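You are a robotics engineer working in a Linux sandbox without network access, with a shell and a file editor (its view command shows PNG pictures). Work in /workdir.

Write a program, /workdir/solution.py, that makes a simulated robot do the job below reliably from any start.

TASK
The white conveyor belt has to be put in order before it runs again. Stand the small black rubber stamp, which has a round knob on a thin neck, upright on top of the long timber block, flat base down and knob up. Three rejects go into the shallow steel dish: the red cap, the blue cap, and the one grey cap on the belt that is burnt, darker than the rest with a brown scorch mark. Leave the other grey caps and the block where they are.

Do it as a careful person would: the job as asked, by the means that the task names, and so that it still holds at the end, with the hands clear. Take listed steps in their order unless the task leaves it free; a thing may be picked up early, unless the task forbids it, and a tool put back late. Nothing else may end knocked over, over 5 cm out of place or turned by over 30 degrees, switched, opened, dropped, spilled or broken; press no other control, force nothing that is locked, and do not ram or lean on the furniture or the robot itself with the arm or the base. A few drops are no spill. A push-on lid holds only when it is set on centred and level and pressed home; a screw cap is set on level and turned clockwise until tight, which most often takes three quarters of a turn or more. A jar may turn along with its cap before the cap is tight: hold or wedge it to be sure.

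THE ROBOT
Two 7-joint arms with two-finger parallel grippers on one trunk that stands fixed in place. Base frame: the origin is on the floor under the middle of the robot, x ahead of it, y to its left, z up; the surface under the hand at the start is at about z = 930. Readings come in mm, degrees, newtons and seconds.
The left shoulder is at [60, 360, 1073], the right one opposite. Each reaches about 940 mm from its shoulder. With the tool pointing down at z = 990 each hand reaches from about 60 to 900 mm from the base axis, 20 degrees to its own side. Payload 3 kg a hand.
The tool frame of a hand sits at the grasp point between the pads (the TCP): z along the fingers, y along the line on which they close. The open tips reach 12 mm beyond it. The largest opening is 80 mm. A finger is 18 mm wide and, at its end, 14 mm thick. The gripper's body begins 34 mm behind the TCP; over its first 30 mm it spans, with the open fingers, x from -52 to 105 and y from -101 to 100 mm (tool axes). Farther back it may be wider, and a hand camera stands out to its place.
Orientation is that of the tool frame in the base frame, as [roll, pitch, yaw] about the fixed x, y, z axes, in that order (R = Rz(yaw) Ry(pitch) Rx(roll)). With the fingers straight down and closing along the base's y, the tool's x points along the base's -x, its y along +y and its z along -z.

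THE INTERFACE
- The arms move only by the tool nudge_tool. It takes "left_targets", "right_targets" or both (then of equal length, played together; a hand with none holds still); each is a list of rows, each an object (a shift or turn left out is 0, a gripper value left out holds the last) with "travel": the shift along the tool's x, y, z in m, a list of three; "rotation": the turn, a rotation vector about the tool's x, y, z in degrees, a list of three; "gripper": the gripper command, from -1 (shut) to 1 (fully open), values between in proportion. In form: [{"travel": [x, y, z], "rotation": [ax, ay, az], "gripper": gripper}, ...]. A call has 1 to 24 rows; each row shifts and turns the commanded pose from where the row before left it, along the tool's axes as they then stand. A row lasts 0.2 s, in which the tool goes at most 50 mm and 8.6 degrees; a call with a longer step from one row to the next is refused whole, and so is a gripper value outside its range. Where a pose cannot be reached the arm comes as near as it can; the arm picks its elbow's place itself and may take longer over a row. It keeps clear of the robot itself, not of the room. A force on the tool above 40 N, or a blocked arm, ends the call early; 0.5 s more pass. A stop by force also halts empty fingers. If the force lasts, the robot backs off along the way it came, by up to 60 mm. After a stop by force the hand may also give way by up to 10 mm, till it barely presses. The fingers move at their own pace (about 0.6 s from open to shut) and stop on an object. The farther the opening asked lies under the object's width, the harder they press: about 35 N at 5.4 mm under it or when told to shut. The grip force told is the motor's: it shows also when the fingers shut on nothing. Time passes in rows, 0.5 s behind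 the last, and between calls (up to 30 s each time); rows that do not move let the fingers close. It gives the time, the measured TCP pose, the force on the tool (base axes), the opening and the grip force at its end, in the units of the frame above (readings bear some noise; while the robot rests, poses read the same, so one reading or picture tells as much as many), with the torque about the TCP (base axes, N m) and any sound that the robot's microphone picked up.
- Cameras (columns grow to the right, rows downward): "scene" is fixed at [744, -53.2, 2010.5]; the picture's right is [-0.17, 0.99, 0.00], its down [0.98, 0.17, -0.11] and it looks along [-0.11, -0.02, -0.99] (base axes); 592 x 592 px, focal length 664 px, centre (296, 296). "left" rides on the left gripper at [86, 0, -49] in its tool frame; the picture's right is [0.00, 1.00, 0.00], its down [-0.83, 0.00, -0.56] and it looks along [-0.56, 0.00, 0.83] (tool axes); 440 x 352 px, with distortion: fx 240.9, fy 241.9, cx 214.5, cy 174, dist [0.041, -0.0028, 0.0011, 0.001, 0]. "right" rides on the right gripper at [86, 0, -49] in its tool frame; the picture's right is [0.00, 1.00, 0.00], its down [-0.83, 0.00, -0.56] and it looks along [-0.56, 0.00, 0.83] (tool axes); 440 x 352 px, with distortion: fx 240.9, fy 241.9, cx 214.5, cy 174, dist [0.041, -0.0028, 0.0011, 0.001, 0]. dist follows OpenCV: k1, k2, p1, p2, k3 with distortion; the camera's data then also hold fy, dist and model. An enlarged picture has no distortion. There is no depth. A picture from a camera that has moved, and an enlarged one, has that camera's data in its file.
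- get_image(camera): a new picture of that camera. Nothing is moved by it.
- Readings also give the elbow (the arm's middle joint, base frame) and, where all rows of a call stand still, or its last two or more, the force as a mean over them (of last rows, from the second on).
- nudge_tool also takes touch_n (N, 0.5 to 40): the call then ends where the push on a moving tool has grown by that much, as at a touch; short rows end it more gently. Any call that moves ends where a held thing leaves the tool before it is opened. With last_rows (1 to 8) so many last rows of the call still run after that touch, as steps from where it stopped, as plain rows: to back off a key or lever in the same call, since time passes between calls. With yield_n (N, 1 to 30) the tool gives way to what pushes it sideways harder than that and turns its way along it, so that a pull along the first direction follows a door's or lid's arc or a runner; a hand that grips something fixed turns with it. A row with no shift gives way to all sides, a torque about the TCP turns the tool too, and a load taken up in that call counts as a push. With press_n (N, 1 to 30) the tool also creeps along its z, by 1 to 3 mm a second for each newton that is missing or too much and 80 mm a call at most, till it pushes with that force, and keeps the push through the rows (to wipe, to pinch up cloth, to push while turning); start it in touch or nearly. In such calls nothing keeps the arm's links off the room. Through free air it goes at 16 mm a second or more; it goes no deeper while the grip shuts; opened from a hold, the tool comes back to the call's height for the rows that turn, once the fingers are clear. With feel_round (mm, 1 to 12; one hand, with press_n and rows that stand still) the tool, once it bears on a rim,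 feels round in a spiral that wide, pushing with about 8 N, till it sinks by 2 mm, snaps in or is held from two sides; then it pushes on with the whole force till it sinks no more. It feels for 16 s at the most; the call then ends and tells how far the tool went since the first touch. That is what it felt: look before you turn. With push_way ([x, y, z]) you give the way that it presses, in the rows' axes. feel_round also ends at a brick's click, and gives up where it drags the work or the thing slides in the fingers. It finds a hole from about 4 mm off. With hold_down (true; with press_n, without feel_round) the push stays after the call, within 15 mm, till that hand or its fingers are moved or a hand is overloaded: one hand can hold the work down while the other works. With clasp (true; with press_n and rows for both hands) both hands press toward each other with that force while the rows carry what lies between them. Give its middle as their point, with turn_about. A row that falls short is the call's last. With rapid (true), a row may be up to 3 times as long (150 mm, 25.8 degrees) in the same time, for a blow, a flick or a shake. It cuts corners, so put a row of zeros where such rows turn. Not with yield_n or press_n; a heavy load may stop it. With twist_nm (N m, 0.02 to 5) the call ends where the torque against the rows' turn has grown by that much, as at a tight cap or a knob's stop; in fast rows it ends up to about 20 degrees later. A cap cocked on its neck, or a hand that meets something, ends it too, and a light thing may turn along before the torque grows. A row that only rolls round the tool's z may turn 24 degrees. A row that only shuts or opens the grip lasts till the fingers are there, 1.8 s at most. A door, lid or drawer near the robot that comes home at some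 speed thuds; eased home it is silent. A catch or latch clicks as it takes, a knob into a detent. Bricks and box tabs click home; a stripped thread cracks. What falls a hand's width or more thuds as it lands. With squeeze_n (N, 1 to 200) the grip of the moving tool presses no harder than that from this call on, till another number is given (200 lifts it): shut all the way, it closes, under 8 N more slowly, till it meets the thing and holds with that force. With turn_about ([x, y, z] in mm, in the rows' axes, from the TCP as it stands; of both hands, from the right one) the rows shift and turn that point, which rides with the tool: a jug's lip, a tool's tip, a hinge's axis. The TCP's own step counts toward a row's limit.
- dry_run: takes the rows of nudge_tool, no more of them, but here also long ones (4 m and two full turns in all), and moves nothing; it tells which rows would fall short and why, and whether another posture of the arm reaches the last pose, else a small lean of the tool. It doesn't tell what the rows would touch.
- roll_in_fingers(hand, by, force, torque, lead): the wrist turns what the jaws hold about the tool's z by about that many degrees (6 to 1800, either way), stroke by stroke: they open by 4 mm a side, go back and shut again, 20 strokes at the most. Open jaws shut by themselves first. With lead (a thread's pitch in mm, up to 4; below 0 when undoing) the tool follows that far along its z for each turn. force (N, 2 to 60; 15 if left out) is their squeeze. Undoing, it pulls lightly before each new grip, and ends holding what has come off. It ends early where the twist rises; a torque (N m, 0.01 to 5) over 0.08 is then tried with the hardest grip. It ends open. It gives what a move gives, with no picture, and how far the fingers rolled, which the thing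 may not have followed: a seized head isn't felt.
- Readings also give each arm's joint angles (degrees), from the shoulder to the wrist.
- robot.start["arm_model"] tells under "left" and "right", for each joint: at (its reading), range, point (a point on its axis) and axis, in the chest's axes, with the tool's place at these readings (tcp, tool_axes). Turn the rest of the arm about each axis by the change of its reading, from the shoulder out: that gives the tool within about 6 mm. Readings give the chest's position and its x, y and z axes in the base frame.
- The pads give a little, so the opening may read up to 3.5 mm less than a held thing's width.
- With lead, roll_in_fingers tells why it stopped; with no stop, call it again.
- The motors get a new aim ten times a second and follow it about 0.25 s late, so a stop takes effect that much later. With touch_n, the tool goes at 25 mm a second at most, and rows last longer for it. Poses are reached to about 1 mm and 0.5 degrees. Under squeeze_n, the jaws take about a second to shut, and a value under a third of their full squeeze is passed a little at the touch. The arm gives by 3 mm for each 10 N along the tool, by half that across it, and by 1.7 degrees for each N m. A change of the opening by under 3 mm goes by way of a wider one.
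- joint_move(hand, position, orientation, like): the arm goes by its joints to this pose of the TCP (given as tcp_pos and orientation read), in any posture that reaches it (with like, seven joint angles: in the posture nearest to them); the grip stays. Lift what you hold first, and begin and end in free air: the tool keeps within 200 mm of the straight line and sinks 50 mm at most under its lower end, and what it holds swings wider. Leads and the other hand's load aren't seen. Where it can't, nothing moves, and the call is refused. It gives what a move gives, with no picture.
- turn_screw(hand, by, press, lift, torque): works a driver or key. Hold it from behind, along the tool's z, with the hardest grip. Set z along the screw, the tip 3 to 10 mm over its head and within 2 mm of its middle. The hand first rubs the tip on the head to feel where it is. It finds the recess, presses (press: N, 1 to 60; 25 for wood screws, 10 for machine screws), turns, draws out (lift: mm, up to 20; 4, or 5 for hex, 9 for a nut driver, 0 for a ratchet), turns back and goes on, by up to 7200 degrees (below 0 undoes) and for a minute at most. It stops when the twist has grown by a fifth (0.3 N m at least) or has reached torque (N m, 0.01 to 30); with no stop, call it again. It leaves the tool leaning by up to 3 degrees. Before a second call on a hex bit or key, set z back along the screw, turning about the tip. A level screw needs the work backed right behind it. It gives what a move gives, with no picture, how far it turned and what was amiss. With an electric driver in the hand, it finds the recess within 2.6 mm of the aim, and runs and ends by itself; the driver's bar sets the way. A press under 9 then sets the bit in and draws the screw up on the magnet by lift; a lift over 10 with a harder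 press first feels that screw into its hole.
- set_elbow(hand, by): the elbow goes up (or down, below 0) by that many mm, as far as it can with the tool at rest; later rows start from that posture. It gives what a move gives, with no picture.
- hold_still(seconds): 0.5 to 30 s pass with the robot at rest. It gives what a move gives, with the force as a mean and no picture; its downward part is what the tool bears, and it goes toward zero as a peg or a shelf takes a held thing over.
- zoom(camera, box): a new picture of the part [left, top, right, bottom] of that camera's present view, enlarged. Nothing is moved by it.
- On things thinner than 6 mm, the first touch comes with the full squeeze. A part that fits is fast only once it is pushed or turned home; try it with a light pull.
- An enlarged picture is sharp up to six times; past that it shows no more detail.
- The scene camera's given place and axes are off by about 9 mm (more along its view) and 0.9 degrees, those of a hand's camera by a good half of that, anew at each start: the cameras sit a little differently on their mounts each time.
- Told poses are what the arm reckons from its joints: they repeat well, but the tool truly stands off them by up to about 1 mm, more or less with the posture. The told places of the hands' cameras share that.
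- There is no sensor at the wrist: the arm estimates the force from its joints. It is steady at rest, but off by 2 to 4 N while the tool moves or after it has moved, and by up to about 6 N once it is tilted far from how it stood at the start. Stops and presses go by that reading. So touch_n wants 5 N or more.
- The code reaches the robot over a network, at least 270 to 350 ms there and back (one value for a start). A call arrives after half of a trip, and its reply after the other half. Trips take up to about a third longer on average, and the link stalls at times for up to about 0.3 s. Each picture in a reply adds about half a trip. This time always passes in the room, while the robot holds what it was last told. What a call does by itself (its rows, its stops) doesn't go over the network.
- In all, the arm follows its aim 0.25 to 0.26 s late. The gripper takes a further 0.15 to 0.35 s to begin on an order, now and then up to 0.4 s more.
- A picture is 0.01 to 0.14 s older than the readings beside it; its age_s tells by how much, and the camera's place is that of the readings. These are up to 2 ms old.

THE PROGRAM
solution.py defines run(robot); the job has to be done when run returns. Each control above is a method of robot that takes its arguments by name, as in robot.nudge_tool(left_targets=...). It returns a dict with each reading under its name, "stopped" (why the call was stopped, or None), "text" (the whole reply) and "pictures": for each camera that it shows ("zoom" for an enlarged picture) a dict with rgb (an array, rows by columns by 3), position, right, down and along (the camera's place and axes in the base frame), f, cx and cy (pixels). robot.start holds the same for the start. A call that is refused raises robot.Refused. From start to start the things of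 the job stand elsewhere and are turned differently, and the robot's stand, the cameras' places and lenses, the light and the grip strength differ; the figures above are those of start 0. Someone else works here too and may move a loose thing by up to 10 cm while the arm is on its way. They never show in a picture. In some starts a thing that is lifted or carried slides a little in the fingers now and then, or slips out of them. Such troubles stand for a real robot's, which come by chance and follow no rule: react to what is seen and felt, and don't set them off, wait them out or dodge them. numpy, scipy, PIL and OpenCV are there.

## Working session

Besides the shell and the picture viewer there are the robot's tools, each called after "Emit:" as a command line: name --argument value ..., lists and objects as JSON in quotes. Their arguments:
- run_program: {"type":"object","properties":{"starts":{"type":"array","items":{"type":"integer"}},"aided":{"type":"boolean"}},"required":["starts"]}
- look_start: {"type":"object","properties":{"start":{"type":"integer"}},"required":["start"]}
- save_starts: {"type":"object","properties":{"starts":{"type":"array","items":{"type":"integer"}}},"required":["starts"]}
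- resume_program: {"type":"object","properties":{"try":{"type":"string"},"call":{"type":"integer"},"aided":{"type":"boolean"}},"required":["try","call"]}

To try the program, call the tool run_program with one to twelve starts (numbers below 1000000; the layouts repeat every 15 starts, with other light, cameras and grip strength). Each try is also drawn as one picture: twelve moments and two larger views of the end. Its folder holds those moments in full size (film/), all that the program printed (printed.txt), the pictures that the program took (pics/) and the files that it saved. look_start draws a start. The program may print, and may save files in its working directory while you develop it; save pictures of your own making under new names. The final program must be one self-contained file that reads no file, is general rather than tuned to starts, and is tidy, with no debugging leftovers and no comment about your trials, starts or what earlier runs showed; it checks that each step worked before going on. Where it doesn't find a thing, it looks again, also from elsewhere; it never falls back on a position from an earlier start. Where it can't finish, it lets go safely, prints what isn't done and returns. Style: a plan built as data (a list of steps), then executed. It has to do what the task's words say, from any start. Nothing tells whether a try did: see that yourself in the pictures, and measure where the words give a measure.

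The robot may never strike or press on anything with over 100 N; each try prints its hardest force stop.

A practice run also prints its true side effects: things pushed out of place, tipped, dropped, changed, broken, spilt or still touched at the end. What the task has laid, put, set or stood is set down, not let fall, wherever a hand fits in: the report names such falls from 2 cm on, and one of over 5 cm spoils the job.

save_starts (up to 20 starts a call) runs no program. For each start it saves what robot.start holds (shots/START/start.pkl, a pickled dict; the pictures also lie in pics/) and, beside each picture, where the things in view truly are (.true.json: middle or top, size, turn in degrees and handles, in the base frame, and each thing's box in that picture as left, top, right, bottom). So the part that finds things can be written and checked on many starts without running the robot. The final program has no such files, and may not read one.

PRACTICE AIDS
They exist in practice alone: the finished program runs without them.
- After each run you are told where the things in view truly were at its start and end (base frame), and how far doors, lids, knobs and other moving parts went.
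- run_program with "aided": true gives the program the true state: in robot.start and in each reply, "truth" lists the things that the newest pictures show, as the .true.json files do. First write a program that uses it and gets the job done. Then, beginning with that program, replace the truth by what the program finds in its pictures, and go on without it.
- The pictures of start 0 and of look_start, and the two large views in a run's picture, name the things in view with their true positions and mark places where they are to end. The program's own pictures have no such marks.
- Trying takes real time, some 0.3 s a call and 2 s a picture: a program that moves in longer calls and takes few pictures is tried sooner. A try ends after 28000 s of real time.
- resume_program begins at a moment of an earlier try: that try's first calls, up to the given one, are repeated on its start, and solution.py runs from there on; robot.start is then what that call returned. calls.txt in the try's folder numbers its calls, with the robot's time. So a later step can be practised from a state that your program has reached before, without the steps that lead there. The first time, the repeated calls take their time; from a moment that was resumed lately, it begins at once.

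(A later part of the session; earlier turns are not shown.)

```bash
cd /workdir/dev; cat p3_vision.py p4_rig.py
```

```text
from p2_world import *


# ---------------------------------------------------------------- seeing

MOUNT_DOUBT = {"scene": np.array([9, 9, 14, 0.9, 0.9, 0.9]), "left": np.array([5, 5, 5, 0.5, 0.5, 0.5]),
               "right": np.array([5, 5, 5, 0.5, 0.5, 0.5])}
LEAST_GREY, LEAST_GREY_AGAIN, LEAST_DISH, LEAST_DISH_AGAIN = 0.55, 0.45, 0.33, 0.16
LEAST_QUALITY = {"block": 0.4, "stamp": 0.71, "cap": 0.5}
DARKNESSES = {"stamp": (1.0, 0.7, 0.48), "grey cap": (1.0, 0.8)}
BLOB_AREAS = {"block": (4000, 90000), "stamp": (900, 9000), "cap": (450, 3600)}


def sample(image, pixels):
    pixels = pixels.astype(np.float32)
    return cv2.remap(image, pixels[..., 0], pixels[..., 1], cv2.INTER_LINEAR)


def grown(mask, pixels):
    size = 2 * max(1, int(round(pixels))) + 1
    return cv2.dilate(mask.astype(np.uint8), cv2.getStructuringElement(cv2.MORPH_ELLIPSE, (size, size))) > 0


def summit(score):
    """The row and column of a map's highest point, finer than its grid."""
    patch = np.pad(score, 3)
    row, column = np.unravel_index(score.argmax(), score.shape)
    weight = np.maximum(patch[row:row + 7, column:column + 7] - 0.9 * score.max(), 0) + 1e-9
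    return [row, column] + np.array([weight.sum(axis=1), weight.sum(axis=0)]) @ np.arange(-3, 4) / weight.sum()


def hull_distance(corner_points, points):
    """Signed distance of plane points from the convex hull of the corner points."""
    hull = corner_points[cv2.convexHull(corner_points.astype(np.float32), returnPoints=False)[:, 0]]
    edges = np.roll(hull, -1, axis=0) - hull
    normals = np.column_stack([edges[:, 1], -edges[:, 0]]) / (np.linalg.norm(edges, axis=1, keepdims=True) + 1e-12)
    return (points @ normals.T - (hull * normals).sum(1)).max(axis=1)


class View:
    """One picture, free of distortion and balanced to the belt's white, with its camera."""

    def __init__(self, camera, picture, mount, robot_balls, finger_parts):
        self.camera = camera
        self.robot_balls, self.finger_parts = robot_balls, finger_parts
        self.told = shift(picture["position"])
        axes = np.column_stack([picture["right"], picture["down"], picture["along"]])
        self.told[:3, :3] = Rotation.from_matrix(axes).as_matrix()
        self.focal = np.array([picture["f"], picture.get("fy", picture["f"])], float)
        self.centre = np.array([picture["cx"], picture["cy"]]) - 0.5
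        self.rgb = np.asarray(picture["rgb"], np.float32)
        self.framed = np.ones(self.rgb.shape[:2], np.float32)
        if picture.get("dist") is not None:
            lens = np.array([[self.focal[0], 0, self.centre[0]], [0, self.focal[1], self.centre[1]], [0, 0, 1]])
            self.rgb, self.framed = (cv2.undistort(image, lens, np.array(picture["dist"], float))
                                     for image in (self.rgb, self.framed))
        self.framed[[0, -1]] = self.framed[:, [0, -1]] = 0
        self.set_mount(mount)
        self.mask_robot()
        self.balance()

    def set_mount(self, mount):
        error = shift(mount[:3])
        error[:3, :3] = Rotation.from_rotvec(mount[3:], degrees=True).as_matrix()
        self.pose = self.told @ error
        self.eye = self.pose[:3, 3]

    def local(self, points):
        return (points - self.eye) @ self.pose[:3, :3]

    def project(self, points):
        local = self.local(points)
        return local[..., :2] / np.maximum(local[..., 2:], 5.0) * self.focal + self.centre

    def scale(self, point):
        """Pixels for each mm at this point."""
        return self.focal[0] / max(self.local(point)[2], 20.0)

    def ground(self, pixels, z):
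        """Where the pixels' rays meet the level z."""
        flat = (np.asarray(pixels, float) - self.centre) / self.focal
        rays = np.concatenate([flat, np.ones(flat.shape[:-1] + (1,))], axis=-1) @ self.pose[:3, :3].T
        return self.eye + rays * (z - self.eye[2]) / np.minimum(rays[..., 2:], -1e-3)

    def paint(self, parts):
        mask = np.zeros(self.framed.shape, np.uint8)
        for part in parts:
            pixels = np.clip(self.project(part), -5000, 5000)
            cv2.fillConvexPoly(mask, cv2.convexHull(np.round(pixels * 8).astype(np.int32)), 1, shift=3)
        return mask > 0

    def silhouette(self, thing):
        return self.paint([apply(thing.pose, part) for part in SHAPES[thing.shape]])

    def mask_robot(self):
        covered = (self.paint(self.finger_parts) | (self.framed < 0.99)).astype(np.uint8)
        local = self.local(self.robot_balls[:, :3])
        ahead = local[:, 2] > self.robot_balls[:, 3] + 40
        radii = (self.robot_balls[ahead, 3] + 10) * self.focal[0] / local[ahead, 2]
        for pixel, radius in zip(self.project(self.robot_balls[ahead, :3]), radii):
            if np.abs(pixel).max() < 20000:
                cv2.circle(covered, (int(pixel[0]), int(pixel[1])), int(radius), 1, -1)
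        self.free = covered == 0

    def balance(self):
        rows, columns = np.nonzero(self.free[::3, ::3])
        pixels = np.column_stack([columns, rows]) * 3
        places = self.ground(pixels, BELT_Z)
        ahead = (np.abs(places[:, 0] - 820) < 330) & (np.abs(places[:, 1] + 80) < 480)
        colours = self.rgb[::3, ::3][rows, columns]
        colours = colours[ahead] if ahead.sum() > 300 else colours
        pale = colours[colours.min(axis=1) >= np.percentile(colours.min(axis=1), 60)] if len(colours) else [[255] * 3]
        white = np.maximum(np.median(pale, axis=0), 20).astype(np.float32)
        self.colour = cv2.GaussianBlur(self.rgb, (0, 0), 0.6) / white

    def cue(self, name, darkness=1.0):
        """The pixels that may belong to a kind of thing, and a map that rises across its edge."""
        red, green, blue = np.moveaxis(self.colour, 2, 0)
        light, chroma = self.colour.mean(axis=2), np.ptp(self.colour, axis=2)
        reddish = (red - np.maximum(green, blue)) / (red + 0.15)
        if name == "red cap":
            return reddish > 0.33, red - green
        if name == "blue cap":
            return (blue - red) / (blue + 0.15) > 0.3, blue - red
        if name == "block":
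            warm = (red - blue) / (red + blue + 0.1)
            return (warm > 0.15) & (warm < 0.6) & (reddish < 0.3), red - blue
        if name == "stamp":
            return (self.colour.max(axis=2) < 0.36 * darkness) & (chroma < 0.1), -self.colour.max(axis=2)
        return (light < 0.6 * darkness) & (chroma < 0.16), -light

    def sees(self, points, world=None):
        """Which of the points lie in plain view; given the world, those behind its block do not."""
        free = sample(self.free.astype(np.float32), self.project(points)[None])[0] > 0.99
        free &= self.local(points)[:, 2] > 20
        return free if world is None else free & ~world.hidden(points, self.eye)

    def blobs(self, name, z, last):
        """Patches of the right colour, and of the right size at the level z.

        A dark thing may merge with its shadow, so it is cut out at several shades, and round its last known place.
        """
        masks = [self.cue(name, darkness)[0] for darkness in DARKNESSES.get(name, [1.0])]
        if last and name in DARKNESSES and self.sees(last.place[None])[0]:
            masks += [mask & grown(self.silhouette(last), 3 * self.scale(last.place)) for mask in masks[:2]]
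        least, most = BLOB_AREAS[shape_of(name)]
        for mask in masks:
            mask = cv2.morphologyEx((mask & self.free).astype(np.uint8), cv2.MORPH_CLOSE, np.ones((3, 3), np.uint8))
            for contour in cv2.findContours(mask, cv2.RETR_EXTERNAL, cv2.CHAIN_APPROX_NONE)[0]:
                if len(contour) < 14:
                    continue
                blob = cv2.drawContours(np.zeros_like(mask), [contour], 0, 1, -1) > 0
                middle = np.argwhere(blob).mean(axis=0)[::-1]
                place = self.ground(middle, z)
                if least < blob.sum() * unit(self.local(place))[2] / self.scale(place) ** 2 < most:
                    yield blob, middle

    def crossings(self, mask, steps, z, cover):
        """Short lines of pixels that run outward across a mask's border, without those where something covers it."""
        contour = np.vstack(cv2.findContours(mask.astype(np.uint8), cv2.RETR_EXTERNAL, cv2.CHAIN_APPROX_NONE)[0])
        contour = contour[np.linspace(0, len(contour) - 1, min(len(contour), 120)).astype(int)].astype(float)
        soft = cv2.GaussianBlur(mask.astype(np.float32), (0, 0), 1.5)
        outward = -np.dstack([sample(cv2.Sobel(soft, -1, *way), contour) for way in ((1, 0), (0, 1))])
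        lines = contour + steps[:, None] * outward / (np.linalg.norm(outward, axis=2, keepdims=True) + 1e-6)
        return lines[self.sees(self.ground(lines[:, -1], z), cover)]

    def outline(self, name, lines):
        """The rays of the points at which lines of pixels leave a thing."""
        fall = np.maximum(-np.diff(sample(self.cue(name)[1], lines), axis=1), 0)[..., None] ** 3 + 1e-12
        edge = (fall * (lines[:, 1:] + lines[:, :-1]) / 2).sum(axis=1) / fall.sum(axis=1)
        return (edge - self.centre) / self.focal

    def misfit(self, shape, pose, outline):
        """How far the edge points lie outside the shape's silhouette, in mm."""
        parts = [self.local(apply(pose, part)) for part in SHAPES[shape]]
        flat = [part[:, :2] / np.maximum(part[:, 2:], 5.0) for part in parts]
        return np.min([hull_distance(part, outline) for part in flat], axis=0) * parts[0][:, 2].mean()

    def fit(self, shape, outline, pose_of, guesses, rounds=25):
        """The pose, among those that pose_of makes from numbers, whose silhouette suits the outline."""
        def errors(numbers):
            return self.misfit(shape, pose_of(numbers), outline)

        guesses = sorted(guesses, key=lambda numbers: np.abs(errors(numbers)).mean())[:3]
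        rough = [least_squares(errors, guess, loss="soft_l1", f_scale=3, max_nfev=rounds) for guess in guesses]
        best = min(rough, key=lambda result: result.cost)
        return pose_of(least_squares(errors, best.x, loss="cauchy", max_nfev=rounds).x)

    def rate(self, name, thing, blob, cover):
        """How well a fitted thing explains a blob, from 0 to 1."""
        points, scale = apply(thing.pose, np.vstack(SHAPES[thing.shape])), self.scale(thing.place)
        model, margin = self.silhouette(thing), max(2 * scale, 2.0)
        if not (model & blob).any():
            return 0.0
        lines = self.crossings(model, np.array([-margin, margin + 1]), points[:, 2].mean(), cover)
        if len(lines) < 12:
            return 0.0
        crisp = (np.diff(sample(self.cue(name)[1], lines), axis=1) < -0.07).mean()
        snug = (np.abs(self.misfit(thing.shape, thing.pose, thing.outline)) < max(1.5, 0.8 / scale)).mean()
        filled = (model & self.free & grown(blob, margin)).sum() / (model & self.free).sum()
        spilt = (blob & ~grown(model, margin)).sum() / blob.sum()
        shown = self.sees(points, cover).mean()
        return float(filled * (1 - spilt) * (0.3 + 0.7 * crisp) * (0.5 + 0.5 * snug) * min(1.0, 0.15 + shown))

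    def find(self, name, world):
        """All things of this kind that the picture shows on the belt, the likeliest first."""
        shape, block = shape_of(name), world.things.get("block")
        cover = None if name == "block" or block is None else world
        tall = {"block": 60.0, "stamp": 18.0, "cap": 11.0}[shape]
        turns = {"block": np.arange(0, 180, 20), "stamp": np.arange(0, 360, 20), "cap": [0]}[shape]
        found = []
        for blob, middle in self.blobs(name, BELT_Z + tall, world.things.get(name)):
            levels = [BELT_Z]
            if cover and block.distance(self.ground(middle, BLOCK_TOP + tall)) < 50:
                levels.append(BLOCK_TOP)
            if shape == "cap" and world.in_dish(self.ground(middle, DISH_FLOOR + tall)):
                levels = [DISH_FLOOR]
            for level, (rest, resting) in product(levels, RESTS[shape].items()):
                place = self.ground(middle, level + tall + 12 * (rest == "standing"))
                lines = self.crossings(blob, np.linspace(-2.0, 3.5, 12), level + tall, cover)
                if len(lines) < 12 or not world.on_belt(place, -20) or unit(self.eye - place)[2] < 0.25:
                    continue
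                outline = self.outline(name, lines)
                pose = self.fit(shape, outline, lambda v: shift([v[0], v[1], level]) @ turn(Z, sum(v[2:])) @ resting,
                                [np.r_[place[:2], angle][:2 if shape == "cap" else 3] for angle in turns])
                thing = Thing(shape, pose, rest, level, outline=outline)
                foot = apply(pose @ np.linalg.inv(resting), Z[None])[0]
                if not cover or (block.distance(foot) < 3) == (level == BLOCK_TOP):
                    thing.quality = self.rate(name, thing, blob, cover)
                    found.append(thing)
        distinct = []
        for thing in sorted(found, key=lambda thing: -thing.quality):
            if thing.quality > LEAST_QUALITY[shape] and all(apart(thing, other) > 25 for other in distinct):
                distinct.append(thing)
        return distinct

    def from_above(self, image, low, high, z, step):
        """The image as if seen from straight above at the level z; rows run along x, columns along y."""
        xs, ys = np.arange(low[0], high[0], step), np.arange(low[1], high[1], step)
        points = np.column_stack(grid(xs, ys, [z])).reshape(len(xs), len(ys), 3)
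        pixels = self.project(points)
        seen = (sample(self.free.astype(np.float32), pixels) > 0.99) & (self.local(points)[..., 2] > 20)
        return sample(image, pixels), seen

    def circle_scores(self, light, low, high, z, radius, step):
        """For each centre, how much of a circle at the level z is darker inside than outside, from -1 to 1."""
        light, seen = self.from_above(light, low, high, z, step)
        light = cv2.GaussianBlur(light, (0, 0), 0.8)
        slope = cv2.Sobel(light, -1, 0, 1) + 1j * cv2.Sobel(light, -1, 1, 0)
        edges = slope / np.sqrt(np.abs(slope) ** 2 + 0.25 ** 2) * ~grown(~seen, 2)
        offsets = np.arange(-45, 46) * step
        spot = offsets[:, None] + 1j * offsets[None] + 1e-9
        circle = np.exp(-0.5 * ((np.abs(spot) - radius) / (0.75 * step)) ** 2)
        kernel = circle / circle.sum() * spot / np.abs(spot)
        return sum(cv2.filter2D(part(edges).astype(np.float32), -1, part(kernel).astype(np.float32))
                   for part in (np.real, np.imag))

    def find_dish(self, world, step=2.0):
        """The dish, known by the dark wall between the circles of its rim and its floor; its turn cannot be seen."""
        light, low = self.colour.mean(axis=2), world.low - 60
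        score = (self.circle_scores(light, low, world.high, BELT_Z + DISH_HEIGHT - 1, DISH_RADIUS, step)
                 - self.circle_scores(light, low, world.high, DISH_FLOOR, DISH_FLOOR_RADIUS, step)) / 2
        score *= world.on_belt(low + step * np.dstack(np.indices(score.shape)), 30)
        last = world.things.get("dish")
        pose = shift([*(low + step * summit(score)), BELT_Z]) @ turn(Z, twist(last.pose) if last else 0.0)
        dish = Thing("dish", pose, quality=float(score.max()))
        return [dish] if dish.quality > (LEAST_DISH_AGAIN if last and apart(last, dish) < 12 else LEAST_DISH) else []

    def find_grey_in_dish(self, world):
        """A grey cap on the dish's shiny floor, known by the dark circles of its flange and its mouth."""
        light, middle = np.log(self.colour.mean(axis=2) + 0.05), world.things["dish"].place[:2]
        low, high = middle - 75, middle + 74.5
        score = (self.circle_scores(light, low, high, DISH_FLOOR + 6, CAP_RADIUS, 1.0)
                 + self.circle_scores(light, low, high, DISH_FLOOR + CAP_HEIGHT - 1, CAP_MOUTH, 1.0)) / 2
        coloured = (self.cue("red cap")[0] | self.cue("blue cap")[0]).astype(np.float32)
        score[cv2.blur(self.from_above(coloured, low, high, DISH_FLOOR + 12, 1.0)[0], (25, 25)) > 0.4] = 0
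        score[np.hypot(*np.mgrid[-75:75, -75:75]) > DISH_FLOOR_RADIUS - 12] = 0
        cap = Thing("cap", shift([*(low + summit(score)), DISH_FLOOR]) @ RESTS["cap"]["flat"], floor=DISH_FLOOR,
                    quality=float(score.max()))
        expected = world.in_dish(world.things["burnt cap"].place)
        return [cap] if cap.quality > (LEAST_GREY_AGAIN if expected else LEAST_GREY) else []

    def belies(self, block):
        """Whether the picture shows that the block no longer stands in this place."""
        scale = self.scale(block.place)
        model, wood = self.silhouette(block), self.cue("block")[0]
        bare = model & ~grown(wood, 5 * scale)
        strayed = wood & grown(model, 60 * scale) & ~grown(model, 5 * scale)
        return ((bare | strayed) & self.free).sum() / scale ** 2 > 600

    def shade(self, cap):
        return self.colour[self.silhouette(cap)].mean()

    def scorch(self, cap):
        """The brown area on a cap, in square mm."""
        red, green, blue = np.moveaxis(self.colour, 2, 0)
        brown = (red - green > 0.035 + 0.12 * red) & (red - blue > 0.05 + 0.2 * red) & (red < 0.6) & (green > 0.4 * red)
        return (brown & self.silhouette(cap) & self.free).sum() / self.scale(cap.place) ** 2


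def calibrate(sightings, things, mounts):
    """Fit the cameras' mounts and the things' places to all sightings at once."""
    names, cameras = sorted(things), sorted(mounts)
    doubt = np.concatenate([MOUNT_DOUBT[camera] for camera in cameras] + [[60.0, 60.0, 20.0]] * len(names))
    first = 6 * len(cameras)

    def unpack(numbers):
        values = numbers * doubt
        moves = values[first:].reshape(-1, 3)
        poses = {name: shift(things[name].place + [dx, dy, 0]) @ turn(Z, angle)
                 @ shift(-things[name].place) @ things[name].pose for name, (dx, dy, angle) in zip(names, moves)}
        return dict(zip(cameras, values[:first].reshape(-1, 6))), poses

    def errors(numbers, softness):
        fitted, poses = unpack(numbers)
        parts = [numbers]
        for view, name, thing in sightings:
            view.set_mount(fitted[view.camera])
            off = view.misfit(thing.shape, poses[name], thing.outline)
            weight = np.sqrt((24 if name == "block" else 8) / len(off))
            parts.append(weight * np.sign(off) * softness * np.sqrt(np.log1p((off / softness) ** 2)))
        return np.concatenate(parts)

    numbers = np.r_[np.concatenate([mounts[camera] for camera in cameras]), np.zeros(len(doubt) - first)] / doubt
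    for softness in (12.0, 3.0, 1.0):
        numbers = least_squares(errors, numbers, args=(softness,), max_nfev=8).x
    errors(numbers, 1.0)
    return unpack(numbers)


def belt_edges(views, world, step=3.0):
    """The belt's extent: walking out from the things, where the plain white ends."""
    low, high = np.array([200.0, -1000.0]), np.array([1500.0, 800.0])
    things = list(world.things.values()) + world.greys
    white = seen = 0.0
    for view in views:
        plain = (view.colour.mean(axis=2) > 0.62) & (np.ptp(view.colour, axis=2) < 0.12)
        bare = ~grown(np.any([view.silhouette(thing) for thing in things], axis=0), 6)
        maps, visible = view.from_above(np.dstack([plain & bare, bare]).astype(np.float32), low, high, BELT_Z, step)
        white, seen = white + maps[..., 0] * visible, seen + maps[..., 1] * visible
    start = ((np.mean([thing.place[:2] for thing in things], axis=0) - low) / step).astype(int)
    edges = np.empty((2, 2))
    for axis, half in ((0, 160), (1, 90)):
        band = np.arange(max(start[1 - axis] - half, 0), min(start[1 - axis] + half, seen.shape[1 - axis]))
        count = seen.take(band, 1 - axis).sum(axis=1 - axis)
        share = white.take(band, 1 - axis).sum(axis=1 - axis) / np.maximum(count, 1)
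        ends = np.flatnonzero((share < 0.25) & (count > 25))
        before, after = ends[ends < start[axis]], ends[ends > start[axis]]
        edges[:, axis] = before.max(initial=0), after.min(initial=len(share))
    return low + step * edges[0], low + step * edges[1]


def grey_caps(views, world):
    """The grey caps on the belt that two pictures agree on or one shows well, the darkest first."""
    found = [(cap, view) for view in views for cap in view.find("grey cap", world)
             if world.on_belt(cap.place, 25) and cap.floor == BELT_Z
             and all(thing.distance(cap.place[None])[0] > 12 for thing in world.things.values())]
    found.sort(key=lambda pair: pair[0].quality * unit(pair[0].place - pair[1].eye)[2])
    caps = []
    while found:
        alike = [np.linalg.norm(cap.place - found[0][0].place) < 25 for cap, _ in found]
        group = [pair for pair, same in zip(found, alike) if same]
        found = [pair for pair, same in zip(found, alike) if not same]
        if sum(cap.quality for cap, _ in group) > 0.85:
            caps.append((np.median([view.shade(cap) for cap, view in group]), group[0][0]))
    return [cap for _, cap in sorted(caps, key=lambda pair: pair[0])]
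from p3_vision import *


# ---------------------------------------------------------------- the robot's controls

FREE_PACE, CARRY_PACE, SWEEP_PACE, SLOW_PACE, FINE_PACE = (45.0, 8.0), (28.0, 6.0), (14.0, 4.0), (5.0, 4.0), (1.5, 2.0)
ROWS_A_CALL = 24
LOAD_BALL = balls([[0, 0, 10]], 60.0)


class Mishap(Exception):
    """Something went otherwise than planned, so that it is time to look and plan again."""
    weight = 1


class DeadEnd(Mishap):
    """Looking or planning has come to nothing."""
    weight = 4


class Hindrance(Mishap):
    """A hand could not get to a pose."""
    weight = 2

    def __init__(self, hand, pose, reason):
        super().__init__(f"the {hand} hand cannot go on: {reason}")
        self.hand, self.pose = hand, pose


class Rig:
    """The robot's controls, in terms of poses."""

    def __init__(self, robot):
        self.robot, self.reading = robot, robot.start
        self.arms = {hand: Arm(hand, robot.start) for hand in HANDS}
        self.mounts = {camera: np.zeros(6) for camera in MOUNT_DOUBT}
        self.frames = {camera: np.shape(picture["rgb"])[1::-1] for camera, picture in robot.start["pictures"].items()}

    def pose(self, hand):
        pose = shift(self.reading[hand + "_tcp_pos"])
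        pose[:3, :3] = Rotation.from_euler("xyz", self.reading[hand + "_orientation"], degrees=True).as_matrix()
        return pose

    def joints(self, hand):
        return np.array(self.reading[hand + "_joint angles"])

    def opening(self, hand):
        return self.reading[hand + "_width"]

    @property
    def stopped(self):
        return self.reading["stopped"]

    def rows(self, hand, poses):
        stops = np.concatenate([self.pose(hand)[None], poses])
        return [{"travel": (step[:3, 3] / 1000).tolist(), "rotation": rotation_vector(step).tolist()}
                for step in np.linalg.inv(stops[:-1]) @ stops[1:]]

    def nudge(self, hand, rows, **options):
        self.reading = self.robot.nudge_tool(**{hand + "_targets": rows}, **options)
        return self.stopped

    def reaches(self, hand, poses):
        """Whether the arm can go straight from pose to pose."""
        try:
            return "fall short" not in self.robot.dry_run(**{hand + "_targets": self.rows(hand, poses)})["text"]
        except self.robot.Refused:
            return False

    def feel(self, hand, goal, pace, **options):
        """Go straight toward the goal, and tell what stopped the hand, if anything did."""
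        rows = self.rows(hand, between(self.pose(hand), goal, *pace))
        for first in range(0, len(rows), ROWS_A_CALL):
            if self.nudge(hand, rows[first:first + ROWS_A_CALL], **options):
                break
        return self.stopped

    def check_stop(self, hand, goal):
        if self.stopped and "left the tool" in self.stopped:
            raise Mishap(f"the {hand} hand has lost what it held")
        if self.stopped:
            raise Hindrance(hand, goal, self.stopped)

    def glide(self, hand, goal, pace=FREE_PACE, **options):
        """Go straight to the goal."""
        if max(gap(self.pose(hand), goal)) < 2:
            return
        self.feel(hand, goal, pace, **options)
        self.check_stop(hand, goal)
        distance, angle = gap(self.pose(hand), goal)
        if distance > 12 or angle > 6:
            raise Hindrance(hand, goal, "its aim is out of reach")

    def swing(self, hand, goal, joints):
        """Go by the joints, through free air, to the goal in the given posture, or else to a place just short of it."""
        with warnings.catch_warnings():
            warnings.simplefilter("ignore")
            angles = Rotation.from_matrix(goal[:3, :3]).as_euler("xyz", degrees=True)
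        inward = unit((self.arms[hand].shoulder - goal[:3, 3]) * [1, 1, 0])
        for short in (0, 10, 25, 45, 70):
            with suppress(self.robot.Refused):
                self.reading = self.robot.joint_move(hand=hand, position=(goal[:3, 3] + short * inward).tolist(),
                                                     orientation=angles.tolist(), like=joints.tolist())
                self.check_stop(hand, goal)
                return True
        return False

    def grip(self, hand, opening, **options):
        """Send the fingers to an opening, and tell where they end."""
        self.nudge(hand, [{"gripper": 2 * opening / FULL_OPENING - 1}, {}, {}], **options)
        return self.opening(hand)

    def look(self, camera, box=None):
        if box is None:
            picture = self.robot.get_image(camera=camera)["pictures"][camera]
        else:
            picture = self.robot.zoom(camera=camera, box=box)["pictures"]["zoom"]
        spheres, fingers = [], []
        for hand in HANDS:
            pose, opening = self.pose(hand), self.opening(hand)
            if hand == camera:
                fingers = [apply(pose, corners(np.subtract(low, 4), np.add(high, 4)))
                           for low, high in finger_boxes(opening)]
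            else:
                spheres += [self.arms[hand].link_balls(self.joints(hand)[None])[0],
                            carry(pose, np.vstack([HAND_BALLS, finger_balls(opening), LOAD_BALL]))]
        return View(camera, picture, self.mounts[camera], np.vstack(spheres), fingers)

    def enlarge(self, view, place, field):
        """An enlarged picture, field mm high, of a place that the camera's present view shows."""
        frame = np.array(self.frames[view.camera])
        size = frame * np.clip(field * view.scale(place) / frame[1], 1 / 6, 1)
        corner = np.clip(view.project(place) - size / 2, 0, frame - size)
        return self.look(view.camera, np.r_[corner, corner + size].astype(int).tolist())
```

```bash
cd /workdir/dev; cat p5_plan.py
```

```text
from p4_rig import *


# ---------------------------------------------------------------- planning

HOVER, LIFT, FLOOR_GAP, PAD_END, PINCH_DEPTH = 70.0, 30.0, 2.5, 12.0, 9.0
OPENINGS = {"stamp": 42.0, "cap": 54.0, "dish": 30.0}
RELEASE_OPENINGS = {"stamp": 44.0, "cap": 48.0, "dish": 24.0}
LAST_LOOK = {"stamp": HOVER, "cap": HOVER, "dish": 2 * HOVER}
RELAY_COST = 3.0
ELBOW_ROOM = {"stamp": 60.0, "cap": 60.0, "dish": 100.0}
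WAY_ROOM, HOP, BENDS = 16.0, 170.0, (0.0, 0.2, -0.2, 0.45, -0.45)
SAFE_LEVEL, SWING = BELT_Z + 230, 50.0
STAMP_ROOM = ((-110, -25, BLOCK_SIZE[2]), (110, 25, BLOCK_SIZE[2] + 80))
HANDY_SPOT = np.array([570.0, 0.0, BELT_Z])
CAMERA_PLACE, CAMERA_SLANT = np.array([86.0, 0.0, -49.0]), 34.2


def lack(value, least, plenty):
    """A cost: none from plenty on, 1 at least, and endless under that."""
    return np.where(value < least, np.inf, (np.maximum(plenty - value, 0) / (plenty - least)) ** 2)


def crowding(places, others):
    """For each place and each other one, the cost of having caps at both."""
    return lack(np.linalg.norm((places[:, None] - others)[..., :2], axis=2), 2 * CAP_RADIUS, 52)


def outlook(costs, pair_costs, count):
    """For each place, the least cost at which so many more can be chosen along with it."""
    if count == 0:
        return np.zeros(len(costs))
    return np.array([(left + outlook(left, pair_costs, count - 1)).min() for left in costs + pair_costs])


def hand_pose(place, heading, lean):
    """A hand that points down and leans toward the heading, which is also the way that its camera looks."""
    return shift(place) @ turn(Z, heading) @ turn(Y, -np.asarray(lean, float)) @ turn(Y, 180)


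def backed(poses, distance=HOVER):
    return poses @ shift(-distance * Z)


def lifted(poses, height=LIFT):
    return shift(height * Z) @ poses


def wall_pinch(around, side, slant, depth=PINCH_DEPTH):
    """Tool poses, in the dish's frame, that pinch its wall; the slant is a lean along the rim."""
    wall = shift([DISH_RADIUS - 1, 0, DISH_HEIGHT]) @ turn(Y, DISH_FLARE) @ DOWN @ shift(np.multiply.outer(depth, Z))
    return turn(Z, around) @ wall @ turn(Z, 90 * side) @ turn(Y, slant)


def skin_balls(shape):
    return balls(np.vstack(SHAPES[shape]))


@dataclass
class Move:
    """How one hand takes a thing, and in what pose it leaves it at the goal."""
    hand: str
    goal: str
    grasp: np.ndarray
    rest: np.ndarray
    cost: float


class Planner:
    def __init__(self, arms, world):
        self.arms, self.world = arms, world
        self.hindered = {hand: [] for hand in arms}
        self.reserved = np.empty((0, 3))

    def shunned(self, hand, poses):
        """A cost for poses like those at which the hand has been hindered."""
        costs = np.zeros(len(poses))
        for pose in self.hindered[hand]:
            near = np.linalg.norm(poses[:, :3, 3] - pose[:3, 3], axis=1) < 2 * HOVER
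            costs += 4 * near * (np.linalg.norm(rotation_vector(pose[:3, :3].T @ poses[:, :3, :3]), axis=1) < 30)
        return costs

    def strain(self, hand, poses, costs, opening, held=None):
        """Add to the costs how tight each pose is for the hand and the arm; also gives the postures."""
        arm, clearance = self.arms[hand], self.world.clearance
        joints = np.zeros((len(poses), 7))
        hovering = backed(poses, LAST_LOOK[shape_of(held)] if held else HOVER)
        slack = np.min([arm.slack(stage) for stage in (poses, hovering, lifted(poses))], axis=0)
        costs = costs + 2 * lack(slack, 3, 40) + self.shunned(hand, poses)
        fingers = finger_balls(opening)
        whole = np.vstack([HAND_BALLS, fingers])
        tests = (lambda at: 3 * lack(clearance(carry(at, fingers), [held], floor_slack=30), 1.5, 14),
                 lambda at: 3 * lack(clearance(carry(at, HAND_BALLS), [held]), 3, 22),
                 lambda at: lack(clearance(carry(backed(at, HOVER / 2), whole), [held]), 3, 10))
        for test in tests:
            alive = np.isfinite(costs)
            if alive.any():
                costs[alive] += test(poses[alive])
        alive = np.isfinite(costs)
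        if alive.any():
            joints[alive], more = self.postures(hand, poses[alive])
            costs[alive] += more
        return costs, joints

    def postures(self, hand, poses):
        """The arm's postures for tool poses, and how tight each is for its joints and links."""
        arm = self.arms[hand]
        joints, reached = arm.solve(poses)
        links = arm.link_balls(joints)
        return joints, (np.where(reached, 0, np.inf) + lack(arm.freedom(joints), 6, 30)
                        + lack(self.world.clearance(links, guard=RAIL_HEIGHT), 0, 30)
                        + lack(self.world.clearance(links[:, 3:]), -20, 30).clip(max=1) * 2)

    @staticmethod
    def grasps(thing):
        """Tool poses that take hold of a thing, their costs, and a label that is the same for like holds."""
        if thing.shape == "stamp":
            spin, lean, flip = grid(np.arange(0, 360, 5), np.arange(-48, 79, 6), [0, 180])
            poses = thing.pose @ shift(KNOB_HEIGHT * Z) @ turn(Z, spin) @ turn(Y, 90 + lean) @ turn(Z, flip)
            costs = 6 * poses[:, 2, 1] ** 2 + lack(-poses[:, 2, 2], 0.15, 0.5) + ((lean - 22) / 50) ** 2
            labels = lean + flip
        elif thing.shape == "dish":
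            around, side, slant = grid(np.arange(0, 360, 10), [-1, 1], [-30, -15, 0, 15, 30])
            return thing.pose @ wall_pinch(around, side, slant), (slant / 30) ** 2, around // 30 + 12 * side
        else:
            heading, labels = grid(np.arange(0, 360, 10), np.arange(-42, 43, 7))
            poses, costs = hand_pose(np.tile(thing.place, (len(heading), 1)), heading, labels), (labels / 30) ** 2
        wide = OPENINGS[thing.shape] / 2 + 14
        tips = apply(poses, corners((-9, -wide, PAD_END), (9, wide, PAD_END)))
        rise = np.maximum(thing.floor + FLOOR_GAP - tips[..., 2].min(axis=1), 0)
        upward = poses[:, 2, :3] * [1, 0, 1]
        offset = upward * (rise / np.maximum((upward ** 2).sum(axis=1), 1e-3))[:, None]
        return poses @ shift(offset), costs + 2 * lack(PAD_END + offset[:, 2], 3, 9), labels

    def holds(self, name):
        """The feasible holds on a thing as (cost, hand, tool pose, posture), the best first."""
        thing = self.world.things[name]
        poses, costs, labels = self.grasps(thing)
        options = []
        for hand in HANDS:
            totals, joints = self.strain(hand, poses, costs, OPENINGS[thing.shape], name)
            bests = {np.where(labels == label, totals, np.inf).argmin() for label in np.unique(labels)}
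            options += [(totals[best], hand, poses[best], joints[best]) for best in bests if np.isfinite(totals[best])]
        return sorted(options, key=lambda option: option[0])

    def lies_past_block(self, name):
        """Whether the arm that fetches a thing would pass where the stamp is to stand."""
        for _, hand, grasp, joints in self.holds(name)[:1]:
            arm = np.vstack([self.arms[hand].link_balls(joints[None])[0], carry(grasp, HAND_BALLS)])
            arm = carry(np.linalg.inv(self.world.things["block"].pose), arm)
            return bool((box_distance(arm[:, :3], *STAMP_ROOM) - arm[:, 3]).min() < 20)
        return False

    def spots_on_block(self):
        """Upright poses along the block's top, and their costs."""
        along, yaw = grid(np.arange(-90, 91, 30), np.arange(0, 360, 10))
        poses = self.world.things["block"].pose @ shift(np.outer(along, X) + BLOCK_SIZE[2] * Z) @ turn(Z, yaw)
        return poses, (along / 80) ** 2 + 1.5 * np.sin(np.radians(yaw)) ** 2

    def access(self, name, places):
        """How hard it is, at best, to set a cap down at each of the places."""
        spot, heading, lean = grid(np.arange(len(places)), np.arange(0, 360, 30), [-28, 0, 28])
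        poses = hand_pose(places[spot.astype(int)] + 15 * Z, heading, lean)
        costs = [self.strain(hand, poses, (lean / 30) ** 2, RELEASE_OPENINGS["cap"], name)[0] for hand in HANDS]
        return np.min(costs, axis=0).reshape(len(places), -1).min(axis=1)

    def spots_in_dish(self, name):
        """Free places in the dish, best those that leave handy ones for the caps to come; failing all, on top."""
        world, middle = self.world, np.r_[self.world.things["dish"].place[:2], DISH_FLOOR]
        places = middle + np.vstack([ring(33, 0, 12), ring(20, 0, 6)])
        others = [world.things[other].place for other in world.caps_in_dish() if other != name]
        costs = crowding(places, np.reshape(others, (-1, 3))).sum(axis=1)
        to_come = len(REJECTS) - 1 - len(others)
        if to_come:
            later = outlook(costs + self.access(name, places), crowding(places, places), to_come).clip(max=99)
            costs += (later - later.min()).clip(max=8)
        places, costs = np.vstack([places, middle + ring(20, CAP_HEIGHT, 6)]), np.r_[costs, np.full(6, 12.0)]
        spot, yaw = grid(np.arange(len(places)), np.arange(0, 360, 20))
        return shift(places[spot.astype(int)]) @ turn(Z, yaw), costs[spot.astype(int)]

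    def spots_on_belt(self, name):
        """Free places that both hands reach with ease, clear of the reserved ones and of the dish's home."""
        world, least = self.world, ELBOW_ROOM[shape_of(name)]
        places = HANDY_SPOT + np.column_stack(grid(np.arange(-100, 151, 50), np.arange(-200, 201, 50), [0]))
        kept = [*self.reserved, *([] if name == "dish" or world.dish_home is None else [world.dish_home[:3, 3]])]
        room = np.min([world.clearance(balls(places + 20 * Z)[:, None], [name], floor_slack=999),
                       *(np.linalg.norm(places - place, axis=1) - DISH_RADIUS for place in kept)], axis=0)
        costs = ((places - HANDY_SPOT) ** 2).sum(axis=1) / 150 ** 2 + 4 * lack(room, least, least + 80)
        best, yaw = grid(np.argsort(costs)[:10], np.arange(0, 360, 20))
        return shift(places[best.astype(int)]) @ turn(Z, yaw), costs[best.astype(int)]

    def spots_at_home(self):
        """The dish's poses in its own place, if that is free; the less turned the better."""
        yaw, home = np.arange(-180, 180, 10), self.world.dish_home
        room = self.world.clearance(balls([home[:3, 3] + 20 * Z], DISH_RADIUS)[None], ["dish"], 999, guard=-999)[0]
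        return home @ turn(Z, yaw), (yaw / 20) ** 2 + lack(room, -5, 0)

    def rests(self, name, goal):
        """Poses in which a thing may be left at the goal, and their costs."""
        if goal in ("block", "home"):
            return self.spots_on_block() if goal == "block" else self.spots_at_home()
        thing = self.world.things[name]
        spots, costs = self.spots_in_dish(name) if goal == "dish" else self.spots_on_belt(name)
        return spots @ shift(-thing.place * [1, 1, 0] - thing.floor * Z) @ thing.pose, costs

    def release(self, name, rests, hand, hold, joints):
        """The best tool pose for letting go in one of the rests, and its cost; hold is the thing's pose in the tool."""
        poses = rests[0] @ np.linalg.inv(hold)
        costs, postures = self.strain(hand, poses, rests[1], RELEASE_OPENINGS[shape_of(name)], name)
        costs += (np.abs(postures - joints).max(axis=1) / 150) ** 2
        return poses[costs.argmin()], costs.min()

    def move(self, name, goal):
        """The best way to bring a thing to the goal in one go, or None."""
        rests, best = self.rests(name, goal), None
        for cost, hand, grasp, joints in self.holds(name):
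            if best is None or cost + rests[1].min() < best.cost:
                hold = np.linalg.inv(grasp) @ self.world.things[name].pose
                release, more = self.release(name, rests, hand, hold, joints)
                if cost + more < (np.inf if best is None else best.cost):
                    best = Move(hand, goal, grasp, release @ hold, cost + more)
        return best

    def next_move(self, name, goal):
        """The move to the goal or, where two moves are much the easier, to a handier place on the belt; or None."""
        direct = self.move(name, goal)
        relay = None if direct and direct.cost < RELAY_COST else self.move(name, "belt")
        if relay is None:
            return direct
        thing = self.world.things[name]
        self.world.things[name] = replace(thing, pose=relay.rest, floor=BELT_Z)
        onward = self.move(name, goal)
        self.world.things[name] = thing
        if onward and (direct is None or relay.cost + onward.cost + RELAY_COST < direct.cost):
            return relay
        return direct

    def raised(self, hand, pose, rise):
        """The pose lifted by so much, and drawn in as far as the arm's length asks."""
        arm = self.arms[hand]
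        if rise <= 0:
            return pose
        inward = unit((arm.shoulder - pose[:3, 3]) * [1, 1, 0])
        options = shift(np.outer(np.arange(0, 400, 5), inward) + rise * Z) @ pose
        return options[np.argmax(arm.slack(options) > min(20, arm.slack(pose)))]

    def aloft(self, hand, pose, spheres):
        """The pose raised till the spheres and the wrist stand above everything on the belt."""
        return self.raised(hand, pose, SAFE_LEVEL - lowest(carry(pose, np.vstack([spheres, WRIST_BALL]))))

    def routes(self, hand, start, goal, spheres, skip):
        """Clear ways of straight legs from start to goal, the lowest first; some bend round what stands between."""
        wanted = min(WAY_ROOM, self.world.clearance(carry(np.array([start, goal]), spheres), skip).min() - 1)
        aside = np.cross(Z, goal[:3, 3] - start[:3, 3])
        for height, bend in product(np.arange(min(start[2, 3], goal[2, 3]), BELT_Z + 400, 15), BENDS):
            first, last = (self.raised(hand, end, height - end[2, 3]) for end in (start, goal))
            middle = shift(bend * aside) @ partway(first, last, [0.5])[0] if bend else last
            if bend and (np.linalg.norm(aside) < 160 or self.arms[hand].slack(middle) < 10):
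                continue
            stops = [start, first, middle, last, goal]
            legs = [(a, b) for a, b in zip(stops, stops[1:]) if a is not b]
            way = np.concatenate([between(a, b, 15, 6) for a, b in legs])
            if self.world.clearance(carry(way, spheres), skip).min() > wanted:
                yield np.array([b for _, b in legs])

    def doorstep(self, start, goal, spheres, skip):
        """A clear pose, still at the start's height, from which it is only a hop to a far goal; or None."""
        way = (goal[:3, 3] - start[:3, 3]) * [1, 1, 0]
        if np.linalg.norm(way) < HOP + 60:
            return None
        pose = shift(start[:3, 3] + way - HOP * unit(way) - goal[:3, 3]) @ goal
        return pose if self.world.clearance(carry(pose, spheres), skip) > WAY_ROOM else None

    def flight(self, hand, joints, goal, spheres):
        """Poses and postures, a short swing apart, that lead aloft from a posture to a place over the goal."""
        arm, over = self.arms[hand], self.aloft(hand, goal, spheres)
        last = arm.solve(over[None], arm.solve(goal[None])[0])[0][0]
        way = np.linspace(joints, last, 2 + int(np.abs(last - joints).max() / SWING))[1:]
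        poses = np.array([*(self.aloft(hand, pose, spheres) for pose in arm.forward(way)[0][:-1]), over])
        return poses, arm.solve(poses, way)[0]

    def viewpoints(self, place, distance):
        """Hands and poses from which a hand's camera sees a place, each from another side, the best first."""
        far, slant, heading = grid(distance * np.array([1, 1.3, 1.7]), [10, 25, 40, 55], np.arange(0, 360, 15))
        poses = (hand_pose(np.tile(place, (len(far), 1)), heading, slant - CAMERA_SLANT)
                 @ shift(-CAMERA_PLACE - np.outer(far, turn(Y, -CAMERA_SLANT)[:3, 2])))
        room = self.world.clearance(carry(poses, np.vstack([HAND_BALLS, finger_balls(FULL_OPENING)])))
        costs = (slant / 35) ** 2 + 2 * (far / distance - 1) + lack(room, 30, 60)
        costs[self.world.hidden(place, apply(poses, CAMERA_PLACE[None])[:, 0], 4)] = np.inf
        totals = np.array([self.strain(hand, poses, costs, FULL_OPENING)[0] for hand in HANDS])
        while np.isfinite(totals.min()):
            hand, best = np.unravel_index(totals.argmin(), totals.shape)
            yield HANDS[hand], poses[best]
            totals[:, np.cos(np.radians(heading - heading[best])) > 0.4] = np.inf
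```

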